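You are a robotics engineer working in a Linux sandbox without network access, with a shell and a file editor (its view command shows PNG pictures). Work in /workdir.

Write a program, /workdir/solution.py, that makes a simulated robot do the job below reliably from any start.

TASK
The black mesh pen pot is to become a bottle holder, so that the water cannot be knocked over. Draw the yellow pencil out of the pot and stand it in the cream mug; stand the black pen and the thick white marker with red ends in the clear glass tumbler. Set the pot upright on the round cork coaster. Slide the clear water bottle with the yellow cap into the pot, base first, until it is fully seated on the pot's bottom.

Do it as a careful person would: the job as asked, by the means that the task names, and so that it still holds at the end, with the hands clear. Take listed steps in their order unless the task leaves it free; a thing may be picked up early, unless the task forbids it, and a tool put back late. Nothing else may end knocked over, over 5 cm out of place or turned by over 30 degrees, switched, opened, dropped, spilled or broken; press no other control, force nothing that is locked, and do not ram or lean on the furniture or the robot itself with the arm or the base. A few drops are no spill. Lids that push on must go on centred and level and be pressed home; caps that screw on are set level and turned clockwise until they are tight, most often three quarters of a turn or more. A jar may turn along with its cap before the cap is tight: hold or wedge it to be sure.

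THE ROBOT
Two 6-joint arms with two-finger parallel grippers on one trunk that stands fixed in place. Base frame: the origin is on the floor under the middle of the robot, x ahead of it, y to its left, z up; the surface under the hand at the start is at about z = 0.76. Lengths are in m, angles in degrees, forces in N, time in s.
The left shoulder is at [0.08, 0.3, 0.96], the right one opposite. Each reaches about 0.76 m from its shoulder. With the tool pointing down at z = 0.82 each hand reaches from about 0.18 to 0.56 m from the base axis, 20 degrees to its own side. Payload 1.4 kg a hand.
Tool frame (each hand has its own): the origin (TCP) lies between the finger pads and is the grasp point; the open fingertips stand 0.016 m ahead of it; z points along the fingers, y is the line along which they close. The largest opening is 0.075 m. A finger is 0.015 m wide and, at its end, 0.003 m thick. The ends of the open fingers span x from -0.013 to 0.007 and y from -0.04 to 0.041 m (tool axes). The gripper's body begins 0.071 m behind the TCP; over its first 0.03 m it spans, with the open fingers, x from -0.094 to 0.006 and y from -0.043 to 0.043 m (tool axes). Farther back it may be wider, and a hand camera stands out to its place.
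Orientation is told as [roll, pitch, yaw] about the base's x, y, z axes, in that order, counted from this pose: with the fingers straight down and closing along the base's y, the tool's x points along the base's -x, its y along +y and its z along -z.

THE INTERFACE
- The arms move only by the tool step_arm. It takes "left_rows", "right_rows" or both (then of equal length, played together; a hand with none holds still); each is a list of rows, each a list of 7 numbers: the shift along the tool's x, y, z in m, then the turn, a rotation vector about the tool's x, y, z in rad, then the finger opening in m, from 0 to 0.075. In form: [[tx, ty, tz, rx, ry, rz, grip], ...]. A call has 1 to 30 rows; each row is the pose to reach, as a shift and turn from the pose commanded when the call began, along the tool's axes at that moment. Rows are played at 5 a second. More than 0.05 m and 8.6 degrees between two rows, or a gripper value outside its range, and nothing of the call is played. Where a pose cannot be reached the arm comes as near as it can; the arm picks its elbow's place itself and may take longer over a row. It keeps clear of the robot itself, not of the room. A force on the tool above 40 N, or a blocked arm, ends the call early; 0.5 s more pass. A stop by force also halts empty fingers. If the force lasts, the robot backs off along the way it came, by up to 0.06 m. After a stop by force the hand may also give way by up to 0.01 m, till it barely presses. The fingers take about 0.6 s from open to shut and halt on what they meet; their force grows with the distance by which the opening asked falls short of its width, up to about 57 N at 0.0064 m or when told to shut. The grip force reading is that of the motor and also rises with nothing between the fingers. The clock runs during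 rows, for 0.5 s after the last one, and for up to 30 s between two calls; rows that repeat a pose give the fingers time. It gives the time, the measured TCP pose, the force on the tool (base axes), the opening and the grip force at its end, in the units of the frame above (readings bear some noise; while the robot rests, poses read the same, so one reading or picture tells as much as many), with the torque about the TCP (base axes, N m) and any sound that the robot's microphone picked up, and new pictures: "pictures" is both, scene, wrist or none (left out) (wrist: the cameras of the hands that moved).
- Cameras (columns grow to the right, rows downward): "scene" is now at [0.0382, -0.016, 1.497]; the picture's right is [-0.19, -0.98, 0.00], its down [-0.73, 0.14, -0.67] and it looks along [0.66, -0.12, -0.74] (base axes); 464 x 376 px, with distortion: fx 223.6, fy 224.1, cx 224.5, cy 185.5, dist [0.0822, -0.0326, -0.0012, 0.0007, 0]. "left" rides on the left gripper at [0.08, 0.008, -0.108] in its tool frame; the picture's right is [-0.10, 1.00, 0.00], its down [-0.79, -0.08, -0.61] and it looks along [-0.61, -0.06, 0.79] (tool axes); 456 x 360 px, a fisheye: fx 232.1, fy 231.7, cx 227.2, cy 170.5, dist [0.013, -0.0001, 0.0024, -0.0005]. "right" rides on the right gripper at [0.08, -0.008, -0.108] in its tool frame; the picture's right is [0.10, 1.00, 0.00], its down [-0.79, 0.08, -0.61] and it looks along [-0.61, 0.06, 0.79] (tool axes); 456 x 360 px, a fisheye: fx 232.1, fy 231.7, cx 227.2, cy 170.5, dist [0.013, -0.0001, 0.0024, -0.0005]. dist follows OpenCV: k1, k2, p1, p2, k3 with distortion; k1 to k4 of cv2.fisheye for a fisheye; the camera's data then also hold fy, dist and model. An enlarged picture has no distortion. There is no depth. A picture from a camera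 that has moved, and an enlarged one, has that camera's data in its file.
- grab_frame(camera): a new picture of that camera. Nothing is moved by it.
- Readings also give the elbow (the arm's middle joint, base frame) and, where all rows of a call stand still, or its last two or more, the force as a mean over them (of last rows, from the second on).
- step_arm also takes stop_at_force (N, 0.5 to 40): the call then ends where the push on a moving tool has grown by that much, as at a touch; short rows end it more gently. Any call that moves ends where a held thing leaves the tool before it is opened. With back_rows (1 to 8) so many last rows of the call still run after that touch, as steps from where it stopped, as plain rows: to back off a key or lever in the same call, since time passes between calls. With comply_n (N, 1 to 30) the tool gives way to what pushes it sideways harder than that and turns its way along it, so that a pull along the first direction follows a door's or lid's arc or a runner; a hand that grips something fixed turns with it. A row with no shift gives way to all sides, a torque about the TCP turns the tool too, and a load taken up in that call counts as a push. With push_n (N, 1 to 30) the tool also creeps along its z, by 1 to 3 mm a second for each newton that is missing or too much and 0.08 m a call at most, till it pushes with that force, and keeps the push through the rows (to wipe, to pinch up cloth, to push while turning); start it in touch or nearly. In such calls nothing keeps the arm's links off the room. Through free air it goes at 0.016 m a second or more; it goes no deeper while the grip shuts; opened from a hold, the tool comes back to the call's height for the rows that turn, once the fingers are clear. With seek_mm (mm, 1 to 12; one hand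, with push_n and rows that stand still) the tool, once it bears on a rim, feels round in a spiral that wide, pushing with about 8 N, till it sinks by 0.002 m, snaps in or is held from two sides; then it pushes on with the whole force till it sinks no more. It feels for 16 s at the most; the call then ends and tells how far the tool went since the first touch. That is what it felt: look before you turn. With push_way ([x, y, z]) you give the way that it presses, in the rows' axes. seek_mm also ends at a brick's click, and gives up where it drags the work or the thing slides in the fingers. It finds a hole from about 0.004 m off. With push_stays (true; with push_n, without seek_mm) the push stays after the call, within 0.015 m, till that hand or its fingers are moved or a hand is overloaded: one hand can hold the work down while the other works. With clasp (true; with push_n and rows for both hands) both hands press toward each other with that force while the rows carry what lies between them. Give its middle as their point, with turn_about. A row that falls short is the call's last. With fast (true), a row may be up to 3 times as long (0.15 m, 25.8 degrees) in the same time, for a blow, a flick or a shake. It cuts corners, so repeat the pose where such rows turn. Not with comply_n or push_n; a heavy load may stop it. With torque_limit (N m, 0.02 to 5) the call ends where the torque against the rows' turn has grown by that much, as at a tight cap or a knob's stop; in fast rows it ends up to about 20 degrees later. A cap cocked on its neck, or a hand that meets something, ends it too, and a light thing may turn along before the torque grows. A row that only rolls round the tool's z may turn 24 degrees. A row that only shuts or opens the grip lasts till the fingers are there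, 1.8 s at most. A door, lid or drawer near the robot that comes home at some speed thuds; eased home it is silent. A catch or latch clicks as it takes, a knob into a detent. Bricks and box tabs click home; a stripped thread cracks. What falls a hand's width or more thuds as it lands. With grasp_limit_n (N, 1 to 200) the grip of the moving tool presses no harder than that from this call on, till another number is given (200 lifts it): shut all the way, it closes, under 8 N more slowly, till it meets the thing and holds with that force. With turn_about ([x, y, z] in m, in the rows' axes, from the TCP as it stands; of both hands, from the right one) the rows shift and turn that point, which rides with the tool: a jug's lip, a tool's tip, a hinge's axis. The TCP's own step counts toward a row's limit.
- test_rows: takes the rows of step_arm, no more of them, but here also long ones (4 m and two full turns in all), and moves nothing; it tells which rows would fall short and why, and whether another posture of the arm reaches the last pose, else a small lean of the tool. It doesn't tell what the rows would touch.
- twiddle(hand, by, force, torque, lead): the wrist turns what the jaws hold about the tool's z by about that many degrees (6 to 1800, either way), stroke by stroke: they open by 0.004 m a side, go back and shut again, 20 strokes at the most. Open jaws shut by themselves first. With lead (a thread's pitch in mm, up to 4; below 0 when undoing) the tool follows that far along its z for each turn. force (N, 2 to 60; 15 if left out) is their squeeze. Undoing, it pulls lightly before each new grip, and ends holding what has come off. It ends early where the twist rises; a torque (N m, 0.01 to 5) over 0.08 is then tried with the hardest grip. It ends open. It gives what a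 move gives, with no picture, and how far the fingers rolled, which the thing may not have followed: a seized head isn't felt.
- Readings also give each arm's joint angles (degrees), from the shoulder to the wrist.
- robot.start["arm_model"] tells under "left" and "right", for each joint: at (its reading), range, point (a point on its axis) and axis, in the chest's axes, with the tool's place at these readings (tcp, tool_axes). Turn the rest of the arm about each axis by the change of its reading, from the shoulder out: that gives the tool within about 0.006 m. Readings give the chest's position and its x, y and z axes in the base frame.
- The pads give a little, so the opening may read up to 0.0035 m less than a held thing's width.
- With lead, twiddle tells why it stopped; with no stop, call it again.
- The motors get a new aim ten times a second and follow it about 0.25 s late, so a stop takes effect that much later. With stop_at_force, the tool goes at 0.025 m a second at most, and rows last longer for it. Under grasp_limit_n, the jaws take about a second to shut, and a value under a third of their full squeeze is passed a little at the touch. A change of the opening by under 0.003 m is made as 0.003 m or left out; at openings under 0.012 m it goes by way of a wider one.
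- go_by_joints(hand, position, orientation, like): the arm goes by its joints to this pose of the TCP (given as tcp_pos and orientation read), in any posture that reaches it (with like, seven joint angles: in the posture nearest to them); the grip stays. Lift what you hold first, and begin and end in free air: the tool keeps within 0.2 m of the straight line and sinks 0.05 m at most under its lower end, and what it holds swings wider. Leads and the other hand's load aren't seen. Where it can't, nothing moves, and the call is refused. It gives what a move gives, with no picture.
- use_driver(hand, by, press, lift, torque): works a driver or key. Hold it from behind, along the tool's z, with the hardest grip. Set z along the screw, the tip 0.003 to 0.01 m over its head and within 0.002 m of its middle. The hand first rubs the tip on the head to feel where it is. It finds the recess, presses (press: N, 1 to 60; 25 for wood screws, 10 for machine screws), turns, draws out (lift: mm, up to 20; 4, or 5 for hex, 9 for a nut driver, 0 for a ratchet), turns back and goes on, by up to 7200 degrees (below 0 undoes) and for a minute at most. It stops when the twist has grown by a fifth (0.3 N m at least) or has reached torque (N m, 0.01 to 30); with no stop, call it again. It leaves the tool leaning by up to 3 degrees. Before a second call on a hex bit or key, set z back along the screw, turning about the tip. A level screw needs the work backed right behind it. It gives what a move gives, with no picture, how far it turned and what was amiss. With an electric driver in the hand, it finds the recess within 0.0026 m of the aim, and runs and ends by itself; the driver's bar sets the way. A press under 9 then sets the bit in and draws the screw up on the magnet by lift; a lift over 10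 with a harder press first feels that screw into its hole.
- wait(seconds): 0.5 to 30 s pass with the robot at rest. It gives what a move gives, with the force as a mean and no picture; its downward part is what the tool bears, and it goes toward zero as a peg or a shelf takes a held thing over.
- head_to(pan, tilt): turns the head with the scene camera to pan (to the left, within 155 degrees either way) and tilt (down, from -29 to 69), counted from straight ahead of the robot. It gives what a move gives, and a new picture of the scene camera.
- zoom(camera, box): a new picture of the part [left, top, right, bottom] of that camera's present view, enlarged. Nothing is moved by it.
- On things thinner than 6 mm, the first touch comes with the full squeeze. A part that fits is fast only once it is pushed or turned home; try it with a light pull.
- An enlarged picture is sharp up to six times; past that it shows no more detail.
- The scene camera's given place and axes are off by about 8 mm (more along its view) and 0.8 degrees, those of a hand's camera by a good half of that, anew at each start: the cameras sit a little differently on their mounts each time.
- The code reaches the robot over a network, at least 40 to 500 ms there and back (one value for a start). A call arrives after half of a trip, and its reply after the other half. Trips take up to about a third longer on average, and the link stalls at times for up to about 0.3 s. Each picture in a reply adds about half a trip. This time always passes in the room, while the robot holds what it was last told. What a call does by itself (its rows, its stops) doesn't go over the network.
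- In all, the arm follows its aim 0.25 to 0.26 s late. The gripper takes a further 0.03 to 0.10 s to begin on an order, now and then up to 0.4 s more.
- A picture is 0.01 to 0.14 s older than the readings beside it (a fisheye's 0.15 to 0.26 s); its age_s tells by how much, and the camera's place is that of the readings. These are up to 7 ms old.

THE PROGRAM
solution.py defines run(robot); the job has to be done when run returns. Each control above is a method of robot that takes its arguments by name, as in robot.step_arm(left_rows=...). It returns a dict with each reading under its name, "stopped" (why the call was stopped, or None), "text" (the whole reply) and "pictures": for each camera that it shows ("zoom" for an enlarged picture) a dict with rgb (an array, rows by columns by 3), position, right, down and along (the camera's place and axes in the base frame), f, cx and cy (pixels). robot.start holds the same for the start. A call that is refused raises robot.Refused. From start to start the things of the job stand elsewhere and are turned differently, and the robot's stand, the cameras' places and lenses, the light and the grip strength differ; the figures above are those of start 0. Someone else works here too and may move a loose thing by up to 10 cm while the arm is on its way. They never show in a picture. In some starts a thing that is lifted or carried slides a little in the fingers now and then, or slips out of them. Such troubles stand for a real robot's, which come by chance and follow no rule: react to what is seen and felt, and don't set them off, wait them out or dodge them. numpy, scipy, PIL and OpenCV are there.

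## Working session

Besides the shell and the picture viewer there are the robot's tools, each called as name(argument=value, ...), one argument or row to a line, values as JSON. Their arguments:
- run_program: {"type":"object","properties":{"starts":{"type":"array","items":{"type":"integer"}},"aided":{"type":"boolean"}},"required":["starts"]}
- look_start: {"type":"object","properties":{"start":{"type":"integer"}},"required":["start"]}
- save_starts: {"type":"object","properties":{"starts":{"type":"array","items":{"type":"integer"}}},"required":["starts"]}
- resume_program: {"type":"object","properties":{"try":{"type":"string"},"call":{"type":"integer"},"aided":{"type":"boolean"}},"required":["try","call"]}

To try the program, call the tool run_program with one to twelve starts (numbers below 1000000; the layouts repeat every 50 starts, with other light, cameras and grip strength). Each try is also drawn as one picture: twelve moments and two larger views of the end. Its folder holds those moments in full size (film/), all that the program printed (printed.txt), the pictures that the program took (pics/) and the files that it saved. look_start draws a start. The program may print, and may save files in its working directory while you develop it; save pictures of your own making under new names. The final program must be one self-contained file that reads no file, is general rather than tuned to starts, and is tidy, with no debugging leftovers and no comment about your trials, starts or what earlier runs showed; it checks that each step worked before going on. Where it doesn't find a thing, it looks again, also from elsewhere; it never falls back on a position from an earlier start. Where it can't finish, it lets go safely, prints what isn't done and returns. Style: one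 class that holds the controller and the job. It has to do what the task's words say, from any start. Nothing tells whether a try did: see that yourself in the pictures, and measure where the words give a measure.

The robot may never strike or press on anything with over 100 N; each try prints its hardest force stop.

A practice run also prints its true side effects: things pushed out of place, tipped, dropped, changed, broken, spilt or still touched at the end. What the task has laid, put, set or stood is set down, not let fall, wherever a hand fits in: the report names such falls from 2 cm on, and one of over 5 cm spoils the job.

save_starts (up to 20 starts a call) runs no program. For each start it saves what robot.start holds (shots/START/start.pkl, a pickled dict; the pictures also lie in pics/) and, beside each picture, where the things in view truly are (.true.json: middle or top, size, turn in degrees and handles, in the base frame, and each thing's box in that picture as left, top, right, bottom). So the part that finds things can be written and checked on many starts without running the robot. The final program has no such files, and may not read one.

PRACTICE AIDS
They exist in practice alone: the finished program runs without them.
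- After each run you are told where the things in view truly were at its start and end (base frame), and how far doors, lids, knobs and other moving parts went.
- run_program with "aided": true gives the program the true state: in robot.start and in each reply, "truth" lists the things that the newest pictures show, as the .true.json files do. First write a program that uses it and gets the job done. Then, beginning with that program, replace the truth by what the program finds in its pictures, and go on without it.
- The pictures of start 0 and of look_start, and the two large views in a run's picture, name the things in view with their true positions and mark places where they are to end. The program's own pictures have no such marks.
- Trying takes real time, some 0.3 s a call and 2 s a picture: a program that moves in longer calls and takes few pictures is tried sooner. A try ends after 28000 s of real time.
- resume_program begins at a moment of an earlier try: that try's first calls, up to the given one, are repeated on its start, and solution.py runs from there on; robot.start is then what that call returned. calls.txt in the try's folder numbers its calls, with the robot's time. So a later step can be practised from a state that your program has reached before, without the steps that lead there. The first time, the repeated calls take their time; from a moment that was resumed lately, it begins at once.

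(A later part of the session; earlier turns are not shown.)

```bash
cd /workdir && cat src/0_head.py src/a_geo.py src/b_cam.py
```

```text
from types import SimpleNamespace as Record

import cv2
import numpy as np
from scipy.spatial.transform import Rotation

TABLE = 0.76
UP = np.array([0.0, 0.0, 1.0])
SIDES = {'left': 1, 'right': -1}
OTHER = {'left': 'right', 'right': 'left'}
JOINTS = [0, 1, 3, 4, 5, 6]     # the readings that belong to joints that move
OPEN = 0.075

# Edges of a finger as its hand's camera sees them (tool frame, y counted from the finger's inner face).
FINGER_BACK = np.array([[7, 2.93, 14.5], [7, 4.9, 4], [7, 6.77, -8], [7, 10.93, -20], [7, 16.1, -32],
                        [7, 20.95, -44]]) / 1000
FINGER_SLANT = np.array([[-6, 0.32, 15], [-20, 0.88, 1], [-35, 2.14, -14], [-50, 3.32, -29]]) / 1000
FINGER_TIP = np.array([[7, 0.5, 14.6], [7, 2.5, 14.6]]) / 1000
# A finger in slices: z and thickness in mm, and spheres across it.
FINGER_SLICES = [(14.5, 3, 3), (9, 4, 4), (3, 5, 5), (-4, 6.5, 5), (-12, 8.5, 5), (-22, 12, 5), (-34, 17, 4),
                 (-48, 23, 4), (-58, 27, 3)]
PARTNER_MIDDLES = np.array([[-0.01, 0.0, -0.07], [-0.06, 0.0, -0.2]])    # of spheres that hold the other hand
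HAND_WEIGHT, HAND_MIDDLE = 8.0, np.array([[-0.04, 0.0, -0.11]])

# How far each joint trails its aim (rad): per N m of load, and by friction.
GIVE = 1 / np.array([80, 80, 80, 10, 10, 10])
DRAG = np.radians([0.14, 0.42, 0.28, 0.18, 0.15, 0.14])

# How far an arm's faults may go (m, rad), in the order of fault_effects: what only holds near one posture,
# joint offsets, give per N m, the shoulder's place and lean, the tool's twist, the links' lengths.
FAULT_SPREAD = np.r_[[0.0008] * 3, [0.002] * 3,
                     np.radians([0.3, 0.3, 0.6, 2.2, 1.5, 2.0]), np.radians([0, 0.1, 0.15, 1.2, 1.2, 1.2]),
                     [0.010, 0.004, 0.003], np.radians([0.5, 0.5, 0]), np.radians([0.3] * 3), [0.008] * 2]
SCENE_SPREAD = np.array([0.005] * 3 + [0.01] * 3)
# Poses of the left hand (x, y, z, azimuth, dip) that show its camera the table; the right hand mirrors them.
CALIBRATION_POSES = [(0.40, 0.32, 1.06, 0, 72), (0.42, 0.14, 1.08, -5, 45), (0.55, 0.26, 1.08, -25, 38),
                     (0.30, 0.36, 1.08, 5, 60)]
# Places from which the left hand watches the things: the usual one, and those to look again from.
POSTS = np.array([(0.32, 0.32, 1.09), (0.46, 0.36, 1.09), (0.38, 0.19, 1.11)])
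# Where a held thing is aimed, one try after the other, from where its holder is seen.
ASIDE = 0.0045 * np.array([(0, 0, 0), (0, 0, 0), (1, 0, 0), (0, -1, 0), (-1, 0, 0), (0, 1, 0)])
MOST_ROUNDS = 16


# ---------------------------------------------------------------- geometry

def norm(v):
    return np.linalg.norm(v, axis=-1)


def unit(v):
    return v / np.maximum(norm(v), 1e-12)[..., None]


def turn(vector):
    return Rotation.from_rotvec(vector).as_matrix()


def turn_of(matrix):
    return Rotation.from_matrix(matrix).as_rotvec()


def swing(a, b):
    """The least turn that takes direction a to direction b."""
    cross = np.cross(a, b)
    return turn(unit(cross) * np.arctan2(norm(cross), (a * b).sum(-1))[..., None])


def tilt_of(direction):
    return np.degrees(np.arccos(np.clip(direction[..., 2], -1, 1)))


def heading(azimuth):
    a = np.radians(azimuth)
    return np.stack([np.cos(a), np.sin(a), np.zeros_like(a)], -1)


def azimuth_of(v):
    return np.degrees(np.arctan2(v[..., 1], v[..., 0]))


def aim(azimuth, dip):
    """Tool axes with the fingers along this azimuth, dipped below the level, closing level."""
    across = heading(np.asarray(azimuth, float) + 90)
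    d = np.radians(dip)[..., None]
    along = heading(azimuth) * np.cos(d) - UP * np.sin(d)
    across, along = np.broadcast_arrays(across, along)
    return np.stack([np.cross(across, along), across, along], -1)


def pose(position, axes=np.eye(3)):
    position = np.asarray(position, float)
    result = np.zeros(np.broadcast_shapes(position.shape[:-1], axes.shape[:-2]) + (4, 4))
    result[..., :3, :3], result[..., :3, 3], result[..., 3, 3] = axes, position, 1
    return result


def pos(frame):
    return frame[..., :3, 3]


def axes_of(frame):
    return frame[..., :3, :3]


def carry(frame, points):
    """Points given in a frame (or in each of many), in the frame above."""
    return points @ np.swapaxes(axes_of(frame), -1, -2) + pos(frame)[..., None, :]


def shifted(frame, shift):
    return pose(pos(frame) + shift, axes_of(frame))


def nudged(frame, step):
    """A frame shifted by step[:3] and turned about its own origin by step[3:]."""
    return pose(pos(frame) + step[..., :3], turn(step[..., 3:]) @ axes_of(frame))


def step_between(a, b):
    spin = turn_of(axes_of(b) @ np.swapaxes(axes_of(a), -1, -2))
    return np.concatenate([pos(b) - pos(a), spin], -1)


def glide(a, b, length, angle):
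    """Poses on the straight way from a to b, at most so many m and degrees apart."""
    step = step_between(a, b)
    count = int(max(norm(step[:3]) / length, np.degrees(norm(step[3:])) / angle)) + 1
    return nudged(a, np.outer(np.arange(1, count + 1) / count, step))


def ease(a, b, pace):
    """Like glide, with a soft start and end."""
    count = int(1.3 * len(glide(a, b, pace, min(6, 250 * pace)))) + 1
    share = np.arange(1, count + 1) / count
    return nudged(a, np.outer(share - 0.1 * np.sin(2 * np.pi * share), step_between(a, b)))


def grid(*ranges):
    return np.stack(np.meshgrid(*ranges, indexing='ij'), -1).reshape(-1, len(ranges))


def square(middle, half, step):
    """Spots in a level square round a point."""
    return middle[:2] + grid(*[np.arange(-half, half + step / 2, step)] * 2)


def best_of(score, samples, rounds=10, count=400):
    """The maximum of a rough function, by the cross-entropy method, and its value."""
    rng = np.random.default_rng(0)
    values = score(samples)
    for _ in range(rounds):
        order = np.argsort(-values)[:30]
        elite = samples[order]
        centres = elite[rng.integers(10, size=count)]
        fresh = centres + 0.8 * rng.standard_normal((count, 30)) @ (elite - elite.mean(0)) / 30 ** 0.5
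        samples, values = np.vstack([elite, fresh]), np.r_[values[order], score(fresh)]
    return samples[values.argmax()], values.max()


# ---------------------------------------------------------------- kinematics

def make_chain(model, chest):
    return Record(rest=np.radians(model['at'])[JOINTS], limits=np.radians(model['range'])[JOINTS],
                  points=np.array(model['point'])[JOINTS] + chest,
                  axes=unit(np.array(model['axis'])[JOINTS]),
                  tool=pose(np.add(model['tcp'], chest),
                            Rotation.from_matrix(np.transpose(model['tool_axes'])).as_matrix()))


def forward(chain, joints):
    """The tool's pose, and a point and the direction of each joint's axis."""
    frame, points, axes = np.eye(4), [], []
    for i, (point, axis) in enumerate(zip(chain.points, chain.axes)):
        spin = turn((joints[..., i, None] - chain.rest[i]) * axis)
        frame = frame @ pose(point - spin @ point, spin)
        points.append(axes_of(frame) @ point + pos(frame))
        axes.append(axes_of(frame) @ axis)
    return frame @ chain.tool, np.stack(points, -2), np.stack(axes, -2)


def inverse(chain, tools, start=None):
    """Joint angles for many tool poses, and by how much each is missed (m)."""
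    joints = np.tile(chain.rest, (len(tools), 1)) if start is None else start.copy()
    if start is None:
        joints[:, 0] = np.radians(azimuth_of(pos(tools) - 0.15 * axes_of(tools)[..., 2] - chain.points[0]))
    miss = np.ones(len(tools))
    for _ in range(16):
        busy = np.flatnonzero(miss > 1e-4)
        if not len(busy):
            break
        reached, points, axes = forward(chain, joints[busy])
        error = step_between(reached, tools[busy]) * [1, 1, 1, 0.2, 0.2, 0.2]
        effect = np.concatenate([np.cross(axes, pos(reached)[:, None] - points), 0.2 * axes], -1)
        step = np.linalg.solve(effect @ effect.transpose(0, 2, 1) + 1e-4 * np.eye(6),
                               effect @ error[..., None])[..., 0]
        step *= np.minimum(1, 0.5 / np.maximum(np.abs(step).max(1, keepdims=True), 1e-9))
        joints[busy] = np.clip(joints[busy] + step, *(chain.limits + [0.04, -0.04]).T)
        miss[busy] = norm(error)
    return joints, miss


def trailing(chain, joints, load, drag):
    """The step by which the command has to lead the tool, for a load (N) and the joints' ways (-1 to 1)."""
    tool, points, axes = forward(chain, joints)
    torque = load * (axes * np.cross(pos(tool)[..., None, :] - points, UP)).sum(-1)
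    return step_between(tool, forward(chain, joints + GIVE * torque + DRAG * drag)[0])


def fault_effects(chain, joints, load):
    """How each fault of an arm (see FAULT_SPREAD) shifts and turns the true tool away from its reading."""
    tool, points, axes = forward(chain, joints)
    tcp = pos(tool)[..., None, :]
    world = np.broadcast_to(np.eye(3), axes_of(tool).shape)

    def about(axis, point):
        return np.concatenate([np.cross(axis, tcp - point), axis], -1)

    def along(shift):
        return np.concatenate([shift, np.zeros_like(shift)], -1)
    moment = HAND_WEIGHT * (carry(tool, HAND_MIDDLE) - points) + load * (tcp - points)
    torque = (axes * np.cross(UP, moment)).sum(-1, keepdims=True)
    return np.concatenate([along(world), about(world, tcp),
                           about(axes, points), about(axes, points) * torque,
                           along(world), about(world, points[..., :1, :]),
                           about(np.swapaxes(axes_of(tool), -1, -2), tcp),
                           along(np.diff(points[..., 1:4, :], axis=-2))], -2)


# ---------------------------------------------------------------- shapes

def hand_parts(opening):
    """The gripper's convex parts, each as spheres (x, y, z, radius) in the tool frame."""
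    finger = np.array([(x, opening * 500 + thick / 2, z, thick / 2) for z, thick, count in FINGER_SLICES
                       for x in np.linspace(7 - thick / 2, z - 21 + 0.7 * thick, count)])
    plate = [(x, y, -83, 12) for x in np.linspace(-5, -83, 5) for y in np.linspace(-1, 1, 5) * max(36, opening * 500 + 20)]
    body = [(-44, 0, -120, 36), (-44, 0, -155, 36), (-44, 0, -190, 40), (-105, 0, -190, 44), (-44, 0, -240, 56)]
    camera = [(20, 0, -110, 12), (42, 0, -114, 12), (64, 0, -118, 12), (86, 6, -119, 22), (86, -6, -119, 22)]
    return [np.array(part) / 1000 for part in (finger, finger * [1, -1, 1, 1], plate, body, camera)]


def arm_parts(chain, joints, tools, opening):
    """The parts of gripper and arm as spheres in the base frame."""
    def spheres(centres, radii):
        return np.concatenate([centres, np.broadcast_to(radii, centres.shape[:-1] + (1,))], -1)
    points = forward(chain, joints)[1]
    return ([spheres(carry(tools, part[:, :3]), part[:, 3:]) for part in hand_parts(opening)]
            + [spheres(np.linspace(points[..., i, :], points[..., i + 1, :], 6, axis=-2), 0.05) for i in (1, 2)])


def thing_spheres(kind):
    """Spheres that outline a thing in its own frame."""
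    spheres = []
    for low, high, radius, half in kind.tubes:
        size = min(half, 6)
        around = [0] if radius + half < 10 else range(0, 360, 30)
        for height, angle in grid(np.linspace(low + size, high - size, int((high - low) / 14) + 2), around):
            spheres.append((*((radius + half - size) * heading(angle) * (len(around) > 1) + height * UP),
                            size if len(around) > 1 else half))
    return np.array(spheres) / 1000


def thing_gap(kind, frame, spheres):
    """The least distance from sets of spheres to a thing."""
    local = (spheres[..., :3] - pos(frame)) @ axes_of(frame)
    out, height, gap = np.hypot(local[..., 0], local[..., 1]), local[..., 2], np.inf
    for low, high, radius, half in np.array(kind.tubes) / 1000:
        radial, axial = np.abs(out - radius) - half, np.maximum(low - height, height - high)
        outside = np.hypot(np.maximum(radial, 0), np.maximum(axial, 0))
        gap = np.minimum(gap, outside + np.minimum(np.maximum(radial, axial), 0) - spheres[..., 3])
    return gap.min(-1)


def upright(foot, axis=UP):
    """The frame of a round thing."""
    return pose(foot, swing(UP, np.asarray(axis)))


# ---------------------------------------------------------------- cameras

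def make_view(picture):
    axes = np.transpose([picture['right'], picture['down'], picture['along']])
    return Record(rgb=picture['rgb'], model=picture.get('model'), dist=picture.get('dist'),
                  pose=pose(picture['position'], Rotation.from_matrix(axes).as_matrix()),
                  focal=np.array([picture['f'], picture.get('fy', picture['f'])]),
                  centre=np.array([picture['cx'], picture['cy']]), hidden=None, tones=None)


def fisheye_gain(view, angle):
    return np.polyval([*view.dist[::-1], 1], angle * angle)


def through_lens(view, points):
    """Pixels of points given in the camera's own axes (fisheye or enlarged picture)."""
    flat, depth = points[..., :2], points[..., 2:]
    if view.model == 'fisheye':
        radius = np.maximum(np.hypot(flat[..., :1], flat[..., 1:]), 1e-9)
        angle = np.arctan2(radius, depth)
        return flat * (angle * fisheye_gain(view, angle) / radius) * view.focal + view.centre
    return flat / np.maximum(depth, 1e-6) * view.focal + view.centre


def sight_lines(view, pixels):
    """Directions of pixels in the camera's own axes."""
    flat = (pixels - view.centre) / view.focal
    if view.model == 'fisheye':
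        radius = np.maximum(norm(flat), 1e-9)[..., None]
        angle = radius / fisheye_gain(view, radius / fisheye_gain(view, radius))
        return np.concatenate([flat * np.sin(angle) / radius, np.cos(angle)], -1)
    return unit(np.concatenate([flat, np.ones_like(flat[..., :1])], -1))


def project(view, points, camera=None):
    camera = view.pose if camera is None else camera
    return through_lens(view, (points - pos(camera)) @ axes_of(camera))


def on_table(camera, lines):
    """Where sight lines, in the camera's own axes, meet the table."""
    lines = lines @ axes_of(camera).T
    return pos(camera) + lines * (TABLE - pos(camera)[2]) / np.minimum(lines[..., 2:], -1e-6)


def pixel_grid(view, fineness=1):
    height, width = view.rgb.shape[:2]
    return (np.stack(np.meshgrid(np.arange(width * fineness), np.arange(height * fineness)), -1)
            - (fineness - 1) / 2) / fineness


def sample(image, pixels, outside=np.nan):
    """The image's values at any array of pixel positions."""
    flat = pixels.reshape(-1, 2).astype(np.float32)
    padded = np.pad(flat, ((0, -len(flat) % 512), (0, 0))).reshape(-1, 512, 2)
    values = cv2.remap(image, padded, None, cv2.INTER_LINEAR, borderValue=(outside,) * 4)
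    return values.reshape(-1, *image.shape[2:])[:len(flat)].reshape(pixels.shape[:-1] + image.shape[2:])


def blur(image, sigma):
    return cv2.GaussianBlur(image, (0, 0), sigma)


def shrink(mask, size):
    return cv2.erode(mask.astype(np.uint8), np.ones((size, size), np.uint8)) > 0


def log_colour(rgb):
    return np.log(rgb.astype(np.float32) + 6)


def mosaic(views, focal=760.0):
    """One picture out of several enlarged ones of the same camera."""
    low = np.min([-v.centre / v.focal for v in views], 0)
    high = np.max([(v.rgb.shape[1::-1] - v.centre - 1) / v.focal for v in views], 0)
    size = tuple(int(n) for n in (high - low) * focal)
    total, weight = np.zeros((*size[::-1], 3), np.float32), np.zeros(size[::-1], np.float32)
    for v in views:
        scale = focal / v.focal
        warp = np.c_[np.diag(scale), -low * focal - scale * v.centre]
        inset = [np.minimum(np.arange(n), np.arange(n)[::-1]) for n in v.rgb.shape[:2]]
        share = cv2.warpAffine(np.minimum(np.minimum.outer(*inset), 16).astype(np.float32) ** 2, warp, size)
        total += share[..., None] * cv2.warpAffine(v.rgb.astype(np.float32), warp, size, flags=cv2.INTER_CUBIC,
                                                   borderMode=cv2.BORDER_REPLICATE)
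        weight += share
    rgb = np.clip(total / np.maximum(weight, 1e-6)[..., None], 0, 255).astype(np.uint8)
    return Record(**{**vars(views[0]), 'rgb': rgb, 'focal': np.full(2, focal), 'centre': -low * focal,
                     'hidden': weight <= 0})


def fit_mount(views, nominal):
    """The hand camera's place in the tool frame, from the outline of the open fingers."""
    def dense(corners, count):
        return np.concatenate([np.linspace(a, b, count, endpoint=False) for a, b in zip(corners, corners[1:])])
    side = np.vstack([dense(FINGER_BACK, 8), dense(FINGER_SLANT, 10), dense(FINGER_TIP, 4)]) + [0, OPEN / 2, 0]
    outline = np.vstack([side, side * [1, -1, 1]])
    edges = 0
    for v in views:
        smooth = blur(v.rgb.astype(np.float32), 0.8)
        slope = cv2.Sobel(smooth, cv2.CV_32F, 1, 0) ** 2 + cv2.Sobel(smooth, cv2.CV_32F, 0, 1) ** 2
        edges = edges + np.log(np.sqrt(slope.sum(2)) + 8) / len(views)
    spread = np.array([0.003] * 3 + [0.006] * 3)

    def score(steps, image):
        pixels = through_lens(views[0], carry(np.linalg.inv(nudged(nominal, steps)), outline))
        return sample(image, pixels, 0).mean(1) - 0.003 * ((steps / spread) ** 2).sum(1)
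    noise = np.random.default_rng(0).standard_normal((3000, 6)) * spread
    soft = blur(edges, 2.0)
    rough, _ = best_of(lambda steps: score(steps, soft), 1.5 * noise, 6)
    step, _ = best_of(lambda steps: score(steps, edges), rough + 0.3 * noise, 16)
    return nudged(nominal, step)


# ---------------------------------------------------------------- finding a camera's place by the wood's grain

def wood_mask(rgb, likely):
    """The pixels with the colour that prevails among the brownish ones of a likely part."""
    tone = log_colour(blur(rgb, 1.0))
    warm, yellow, light = tone[..., 0] - tone[..., 1], tone[..., 1] - tone[..., 2], tone[..., 1]
    likely = likely & (warm + yellow > 0.2)
    if likely.sum() < 50:
        return np.zeros(light.shape, bool)
    usual = np.median(warm[likely])
    mask = ((np.abs(warm - usual) < 0.6 * usual) & (light > np.median(light[likely]) - 0.9) & (rgb.max(2) < 253)
            & (np.abs(yellow - np.median(yellow[likely]) - 0.8 * (warm - usual)) < 0.14))
    return shrink(cv2.morphologyEx(mask.astype(np.uint8), cv2.MORPH_CLOSE, np.ones((2, 2), np.uint8)), 3)


def grain(light, mask, fine, coarse):
    """The fine pattern within a mask, at even contrast."""
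    mask = mask.astype(np.float32)

    def mean(image, sigma):
        return blur(image * mask, sigma) / (blur(mask, sigma) + 1e-3)
    detail = (mean(light, fine) - mean(light, coarse)) * mask
    return detail / np.sqrt(mean(detail * detail, 8) + 1e-4)


def make_desk(view):
    """The table top as the scene camera sees it."""
    x, y, _ = np.moveaxis(on_table(view.pose, sight_lines(view, pixel_grid(view))), -1, 0)
    wood = wood_mask(view.rgb, (x > 0.45) & (x < 0.8) & (np.abs(y) < 0.4)) & (x > 0.3) & (x < 1.25)
    return Record(view=view, image=np.dstack([log_colour(view.rgb).mean(2), wood]).astype(np.float32), lines={})


def render_desk(desk, view):
    """The table top as this view should show it, and where that is known."""
    key = (*view.focal, *view.centre)
    if key not in desk.lines:
        desk.lines[key] = sight_lines(view, pixel_grid(view, 3)).astype(np.float32)
    scene, axes = desk.view, axes_of(view.pose)
    lens = np.vstack([np.c_[np.diag(scene.focal), scene.centre], UP])
    plane = np.outer(pos(view.pose) - pos(scene.pose), axes[2]) + (TABLE - pos(view.pose)[2]) * axes
    mapped = cv2.transform(desk.lines[key], np.vstack([lens @ axes_of(scene.pose).T @ plane, axes[2]]))
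    valid = (mapped[..., 3:] < -0.12) & (mapped[..., 2:3] < 0)
    pixels = np.where(valid, mapped[..., :2] / np.minimum(mapped[..., 2:3], -1e-9), -9).astype(np.float32)
    image = cv2.resize(cv2.remap(desk.image, pixels, None, cv2.INTER_LINEAR), view.rgb.shape[1::-1],
                       interpolation=cv2.INTER_AREA)
    return image[..., 0], image[..., 1] > 0.95


def slopes(function, size):
    """A function's value at zero and its derivatives there."""
    value = function(np.zeros(size))
    return value, np.stack([(function(step) - value) / 1e-5 for step in 1e-5 * np.eye(size)], -1)


def match_patches(desk, view, light, wood, reach):
    """Shifts the view's pose so that patches of grain match; gives how many agree."""
    expected, known = render_desk(desk, view)
    model, half = grain(expected, known, 1.0, 6), 14
    seen = np.pad(grain(light, wood, 1.0, 6), reach)
    spots, fits = [], []
    for y, x in grid(*(np.arange(half, n - half, 12) for n in model.shape)):
        patch = np.s_[y - half:y + half + 1, x - half:x + half + 1]
        if known[patch].mean() > 0.6 and wood[patch].mean() > 0.2:
            window = seen[y - half:y + half + 1 + 2 * reach, x - half:x + half + 1 + 2 * reach]
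            fits.append(cv2.matchTemplate(window, model[patch], cv2.TM_CCORR) / (model[patch] ** 2).sum())
            spots.append((x, y))
    if len(spots) < 8:
        return 0
    fits, count = np.maximum(fits, 0.01), len(spots)
    points = on_table(view.pose, sight_lines(view, np.array(spots, float)))
    _, effect = slopes(lambda step: project(view, points, nudged(view.pose, step)), 6)
    shifts = np.transpose(np.unravel_index(fits.reshape(count, -1).argmax(1), fits.shape[1:]))[:, ::-1] - reach
    odds, prior = fits.max((1, 2)).astype(float) ** 4, np.diag([0.01] * 3 + [0.06] * 3) ** 2
    triples = np.random.default_rng(0).choice(count, (1500, 3), p=odds / odds.sum())
    rows = effect[triples].reshape(-1, 6, 6)
    steps = np.linalg.solve(rows.transpose(0, 2, 1) @ rows + np.linalg.inv(prior),
                            rows.transpose(0, 2, 1) @ shifts[triples].reshape(-1, 6, 1))[..., 0]
    ends = np.rint(np.einsum('nij,hj->hni', effect, steps)).astype(int)
    index = np.clip(ends, -reach, reach) + reach
    support = fits[np.arange(count), index[..., 1], index[..., 0]] ** 2 * (np.abs(ends) <= reach).all(-1)
    step = steps[support.sum(1).argmax()]
    for tolerance in (4, 3, 2):
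        agree = norm(effect @ step - shifts) < tolerance
        rows = effect[agree].reshape(-1, 6)
        step = np.linalg.solve(rows.T @ rows + np.linalg.inv(prior), rows.T @ shifts[agree].ravel())
    view.pose = nudged(view.pose, step)
    return agree.sum()


def match_cells(desk, view, light, wood, size=16):
    """Points of the table, the pixels that show them and the weights of these, cell by cell."""
    expected, known = render_desk(desk, view)
    model, seen = grain(expected, known & wood, 1.1, 4), grain(light, known & wood, 0.9, 4)
    mask = shrink(known & wood, 3)
    rows, columns = np.array(mask.shape) // size

    def sums(image):
        cells = (image * mask)[:rows * size, :columns * size].reshape(rows, size, columns, size)
        return cells.sum((1, 3)).ravel()
    area = sums(1.0)
    good = (area > 80) & (sums(model * seen) > 0.6 * np.sqrt(sums(model ** 2) * sums(seen ** 2)))
    slope = np.gradient((model + seen) / 2)[::-1]
    stiffness = np.array([[sums(a * b)[good] for b in slope] for a in slope]).transpose(2, 0, 1) + 0.5 * np.eye(2)
    pull = np.transpose([sums(a * (model - seen))[good] for a in slope])
    middles = np.transpose([sums(a)[good] / area[good] for a in np.moveaxis(pixel_grid(view), -1, 0)])
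    variance = 12 * np.maximum(sums((model - seen) ** 2)[good] / area[good], 0.15)
    spread = np.linalg.inv(stiffness) * variance[:, None, None] + 0.01 * np.eye(2)
    return (on_table(view.pose, sight_lines(view, middles)),
            middles + np.linalg.solve(stiffness, pull[..., None])[..., 0],
            np.linalg.cholesky(np.linalg.inv(spread)).transpose(0, 2, 1))


def fit_pixels(predict, pixels, weights, spread):
    """The robust least-squares step that makes predicted pixels fit, and its new covariance."""
    step = np.zeros(len(spread))
    for _ in range(4):
        value, effect = slopes(lambda more: predict(step + more), len(step))
        error, effect = (weights @ (pixels - value)[..., None])[..., 0], weights @ effect
        trust = 1 / (1 + (error ** 2).sum(1) / max(6, 3 * np.median((error ** 2).sum(1))))
        information = np.einsum('n,nij,nik->jk', trust, effect, effect)
        after = np.linalg.solve(np.eye(len(step)) + spread @ information, spread)
        step = after @ (np.einsum('n,nij,ni->j', trust, effect, error) + information @ step)
    return step, (after + after.T) / 2


def register(desk, view, reach):
    """Corrects the view's pose. Gives the scene camera's sight lines with their pixels here, or None."""
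    light, wood = log_colour(view.rgb).mean(2), wood_mask(view.rgb, render_desk(desk, view)[1])
    if view.hidden is not None:
        wood &= ~view.hidden
    for span in sorted({reach, 8}, reverse=True):
        if match_patches(desk, view, light, wood, span) < 6:
            return None
    for _ in range(3):
        points, pixels, weights = match_cells(desk, view, light, wood)
        if len(points) < 10:
            return None
        step, _ = fit_pixels(lambda s: project(view, points, nudged(view.pose, s)), pixels, weights,
                             np.diag([0.01] * 3 + [0.06] * 3) ** 2)
        view.pose = nudged(view.pose, step)
    return (points - pos(desk.view.pose)) @ axes_of(desk.view.pose), pixels, weights
```

```bash
cd /workdir && cat src/c_find.py
```

```text
# ---------------------------------------------------------------- finding things

def tones(view):
    """How strongly each pixel shows each tone that the things are told by."""
    if view.tones is None:
        def channels(sigma):
            tone = log_colour(blur(view.rgb.astype(np.float32), sigma))
            return tone.mean(2), tone[..., 0] - tone[..., 1], tone[..., 1] - tone[..., 2]
        light, warm, yellow = channels(0.5)
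        soft_light, soft_warm, soft_yellow = channels(1.2)
        black = -2 * soft_light - 5 * (np.abs(soft_warm) + np.abs(soft_yellow))
        view.tones = dict(dark=-light / 0.45, light=light / 0.3, cool=-warm / 0.15, pale=(light - 2 * warm) / 0.6,
                          cork=(soft_yellow - soft_warm + 0.25 * soft_light) / 0.2,
                          yellow=(yellow - np.abs(warm - 0.1) + 0.3 * light) / 0.6,
                          red=(warm - 0.5 * np.abs(yellow)) / 0.45,
                          white=(light - np.abs(warm) - np.abs(yellow)) / 0.6,
                          pink=(warm - yellow + 0.6 * light) / 0.4,
                          black=np.maximum(black, np.percentile(black, 30)))
    return view.tones


def probes(tone, heights, angles, inside, outside, also=None, rise=0, weight=1.0):
    """Spots on a round thing that show more of a tone than one or two spots beside them.

    In mm and degrees, in a frame at the thing's foot with z along its axis and x towards the camera.
    """
    height, angle = grid(np.atleast_1d(heights), np.atleast_1d(angles)).T
    spots = [radius * heading(angle) + (height + lift)[:, None] * UP
             for radius, lift in ((inside, 0), (outside, rise), (outside if also is None else also, rise))]
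    return Record(tone=tone, spots=np.stack(spots, 1).astype(np.float32) / 1000, weight=weight / len(height))


def evidence(looks, view, feet, axes):
    """For each guess of a thing's foot and axis: how well the view bears it out, and how much of it is in view."""
    if len(feet) > 4000:
        parts = [evidence(looks, view, feet[i:i + 4000], axes[i:i + 4000]) for i in range(0, len(feet), 4000)]
        return np.concatenate(parts, 1)
    side = unit(np.cross(axes, pos(view.pose) - feet))
    frames = pose(feet, np.stack([np.cross(side, axes), side, axes], -1))
    in_camera = (np.linalg.inv(view.pose) @ frames).astype(np.float32)
    result = np.zeros((2, len(feet)))
    for look in looks:
        pixels = through_lens(view, carry(in_camera, look.spots.reshape(-1, 3)))
        value = sample(view.tones[look.tone], pixels).reshape(len(feet), -1, 3)
        contrast = np.maximum(np.tanh(value[..., 0] - np.maximum(value[..., 1], value[..., 2])), -0.4)
        result += look.weight * np.array([np.nansum(contrast, 1), np.isfinite(contrast).sum(1)])
    return result / sum(look.weight * len(look.spots) for look in looks)


def support(name, views, frames):
    """Evidence and share in view, summed over views."""
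    return sum(evidence(KINDS[name].looks, view, pos(frames), axes_of(frames)[..., 2]) for view in views)


def best_fit(name, views, place, guesses, rounds, unseen=0.0):
    """The best borne-out frame of a thing, and its quality.

    place turns guesses into frames and a penalty for each; unseen is the evidence credited to hidden parts.
    """
    def score(some):
        frames, penalty = place(some)
        found, seen = support(name, views, frames)
        return found - unseen * seen - penalty
    frames = place(best_of(score, guesses, rounds, 60 * guesses.shape[1])[0][None])[0]
    return Record(frame=frames[0], quality=quality(name, views, frames[0]))


def quality(name, views, frame):
    """How well a thing is seen at a place, as a multiple of what makes it sure. A pen takes two views."""
    each = sorted(found / max(seen, 0.6) for found, seen in (support(name, [view], frame[None])[:, 0] for view in views))
    return np.mean(each[-2 if name in PENS else -1:]) / KINDS[name].sure


def sideways(name, view, frame, side, slants=(0,)):
    """How far to a side a view shows a thing's foot from where it is thought to be; NaN if that is unclear."""
    shift, slant = grid(np.arange(-0.008, 0.0081, 0.0004), slants).T
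    guesses = upright(pos(frame) + np.outer(shift, side), unit(axes_of(frame)[:, 2] + np.outer(slant, side)))
    found, seen = support(name, [view], guesses)
    share = found / np.maximum(seen, 0.3)
    odds = np.exp(share / 0.04 - 0.5 * (slant / 0.03) ** 2)
    return odds @ shift / odds.sum() if seen.mean() > 0.25 and share.max() > 0.7 * KINDS[name].sure else np.nan


def veiled(view, name, parts):
    """A copy of a view for finding one thing, in which other things count as hiding what they cover."""
    copy = Record(**vars(view))
    hide(copy, parts, np.inf)
    copy.tones = {look.tone: np.where(copy.hidden, np.nan, tones(view)[look.tone]) for look in KINDS[name].looks}
    return copy


def hide(view, parts, distance):
    """Marks the pixels that convex sets of spheres cover, as far as these are nearer than distance."""
    mask = np.zeros(view.rgb.shape[:2], np.uint8) if view.hidden is None else view.hidden.astype(np.uint8)
    for part in parts:
        local = (part[:, :3] - pos(view.pose)) @ axes_of(view.pose)
        near = (norm(local) < distance) & (local[:, 2] > part[:, 3] + 0.005) & (norm(local) > 0.05)
        if near.any():
            outline = local[near, None] + (part[near, 3, None, None] + 0.001) * heading(np.arange(0, 360, 30))
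            pixels = np.clip(through_lens(view, outline), -9000, 9000).reshape(-1, 2).astype(np.int32)
            cv2.fillConvexPoly(mask, cv2.convexHull(pixels), 1)
    view.hidden = mask > 0


ROUND, NEAR, FAR, FLANKS = range(0, 360, 15), range(-75, 76, 15), range(105, 256, 15), (90, 270)

# What is known of each thing, in mm. tubes: its walls (from, to, radius, half the thickness); looks: see
# probes; sure: the evidence that counts as found; floor and bore: its inside; width: the opening on it.
KINDS = {
    'stand': Record(
        tubes=[(0, 15, 0, 65), (0, 300, 45, 12), (235, 305, 0, 70)], sure=0.45,
        looks=[probes('black', 10, ROUND, 60, 68), probes('black', 10, ROUND, 40, 75)]),
    'coaster': Record(
        tubes=[(0, 6, 0, 50)], sure=0.5, floor=6,
        looks=[probes('cork', 5, ROUND, 47.5, 52.5, weight=2), probes('cork', 5, ROUND, 44, 58)]),
    'mug': Record(
        tubes=[(0, 95, 37, 2), (15, 85, 58, 20)], sure=0.45, floor=10, bore=34,
        looks=[probes('pale', 94.5, FAR, 37, 40), probes('light', 94.5, NEAR, 36.5, 33),
               probes('pale', range(15, 91, 15), FLANKS, 37, 41), probes('pale', 2, NEAR, 35, 41, weight=0.5)]),
    'pot': Record(
        tubes=[(0, 98, 38, 2)], sure=0.47, floor=3, bore=36, width=8, weight=1.3,
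        looks=[probes('dark', 96, range(75, 286, 10), 38, 43, 33, weight=2), probes('dark', 2, NEAR, 38, 42),
               probes('dark', 2, NEAR, 25, 48), probes('dark', range(10, 86, 15), FLANKS, 36, 42),
               probes('dark', 95.5, ROUND, 39, 39, rise=7), probes('black', range(10, 86, 15), FLANKS, 32, 46),
               probes('black', 2, range(-90, 91, 15), 28, 46, weight=2)]),
    'bottle': Record(
        tubes=[(0, 135, 0, 32), (135, 165, 0, 27), (165, 216, 0, 18)], sure=0.45, width=31, weight=4.5,
        looks=[probes('yellow', range(197, 213, 5), FLANKS, 14, 18), probes('yellow', 215, FAR, 14, 18, weight=0.7),
               probes('yellow', 198, NEAR, 16, 16, rise=-7, weight=0.5),
               probes('cool', range(62, 103, 10), FLANKS, 30, 34.5),
               probes('pale', range(62, 103, 10), FLANKS, 30, 34.5, weight=0.5),
               probes('cool', range(10, 56, 9), FLANKS, 29.5, 34, weight=0.6),
               probes('pale', range(10, 56, 9), FLANKS, 29.5, 34, weight=0.6),
               probes('cool', 64, NEAR, 32, 32, rise=-7, weight=0.5)]),
    'tumbler': Record(
        tubes=[(0, 92, 38, 2)], sure=0.13, floor=15, bore=35,
        looks=[probes('dark', 91, range(0, 360, 10), 38.5, 41, 36)]),
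    'pencil': Record(
        tubes=[(0, 172, 0, 4)], sure=0.25, width=8, weight=0.0,
        looks=[probes('yellow', range(18, 146, 9), FLANKS, 2, 6, -6, weight=4),
               probes('yellow', 16, 0, 2, 2, rise=-7, weight=0.6),
               probes('yellow', 145, 0, 2, 2, rise=7, weight=0.5), probes('pink', 167, FLANKS, 1.5, 6, weight=0.4),
               probes('pink', 169, 0, 0, 0, rise=9, weight=0.4)]),
    'marker': Record(
        tubes=[(0, 135, 0, 9.5)], sure=0.4, width=18, weight=0.0,
        looks=[probes('white', range(55, 124, 8), FLANKS, 6, 11, weight=2.5),
               probes('red', (10, 22, 34), FLANKS, 6.5, 12, -12), probes('red', 132, FLANKS, 6, 11, -11, weight=0.7),
               probes('red', 135, 180, 6, 11, weight=0.5), probes('red', 132, 0, 8, 8, rise=-9, weight=0.5),
               probes('red', 39, 0, 9, 9, rise=12, weight=0.3)]),
    'pen': Record(
        tubes=[(0, 142, 0, 5.5)], sure=0.35, width=11, weight=0.0,
        looks=[probes('black', range(20, 95, 6), FLANKS, 2.5, 7.5, -7.5, weight=2.5),
               probes('black', range(98, 132, 4), FLANKS, 2.5, 7.5, -7.5, weight=2.5),
               probes('black', 129, FLANKS, 3, 3, rise=8, weight=0.3),
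               probes('black', (19, 23), FLANKS, 2, 2, rise=-10, weight=0.5)]),
}
STANDING = ('stand', 'bottle', 'mug', 'pot', 'coaster', 'tumbler')
PENS = ('pencil', 'marker', 'pen')
HOLDERS = ('pot', 'mug', 'tumbler')
# The job's steps in their order: what is to go where.
STEPS = [{'pencil': 'mug'}, {'pen': 'tumbler', 'marker': 'tumbler'}, {'pot': 'coaster'}, {'bottle': 'pot'}]
GOALS = {name: holder for step in STEPS for name, holder in step.items()}


def length_of(name):
    return max(tube[1] for tube in KINDS[name].tubes) / 1000


def radius_of(name):
    return sum(KINDS[name].tubes[0][2:]) / 1000


def floor_of(name):
    return KINDS[name].floor / 1000


def width_of(name):
    return KINDS[name].width / 1000


def outline_of(name, frame):
    """Small spheres round both ends of a thing."""
    ring = radius_of(name) * heading(np.arange(0, 360, 30))
    return np.c_[carry(frame, np.vstack([ring, ring + length_of(name) * UP])), np.zeros(24)]


def grips_for(name, lying):
    """Ways to hold a thing: the tool's pose in the thing's frame, and how little each is liked."""
    if name == 'pot':
        side, dip = grid((-1, 1), (25, 35, 45, 55, 65)).T
        slope, depth = np.radians(dip), np.interp(dip, (25, 55), (0.019, 0.032))
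        corner = np.c_[(depth / np.tan(slope) - 0.012 * np.sin(slope)) / 2, 0.037 * side, length_of(name) - depth]
        return pose(corner - aim(0, dip) @ [0.007, 0, 0.016], aim(0, dip)), ((dip - 50) / 20) ** 2
    if name == 'bottle':
        dip = np.arange(0, 41, 10)
        return pose(np.outer(0.199 + 0.005 * (dip / 40) ** 2, UP), aim(0, dip)), ((dip - 20) / 12) ** 2
    dip, kind = grid((12, 22, 32, 42, 52, 62, 75), range(3)).T
    short, higher = np.array([(0.003, 0), (0.007, 0), (0.009, 0.008)])[kind].T
    if lying:   # the fingertips go down to the table
        short = carry(pose([0, 0, 0], aim(0, dip)), np.array([[-0.005, 0, 0.0163]]))[:, 0, 0] - radius_of(name)
    height = length_of(name) - {'pencil': 0.028, 'pen': 0.021, 'marker': 0.016}[name] + higher
    return (pose(np.outer(height, UP) - np.outer(short, heading(0)), aim(0, dip)),
            ((dip - 40) / 20) ** 2 + 200 * short + 1000 * higher)
```

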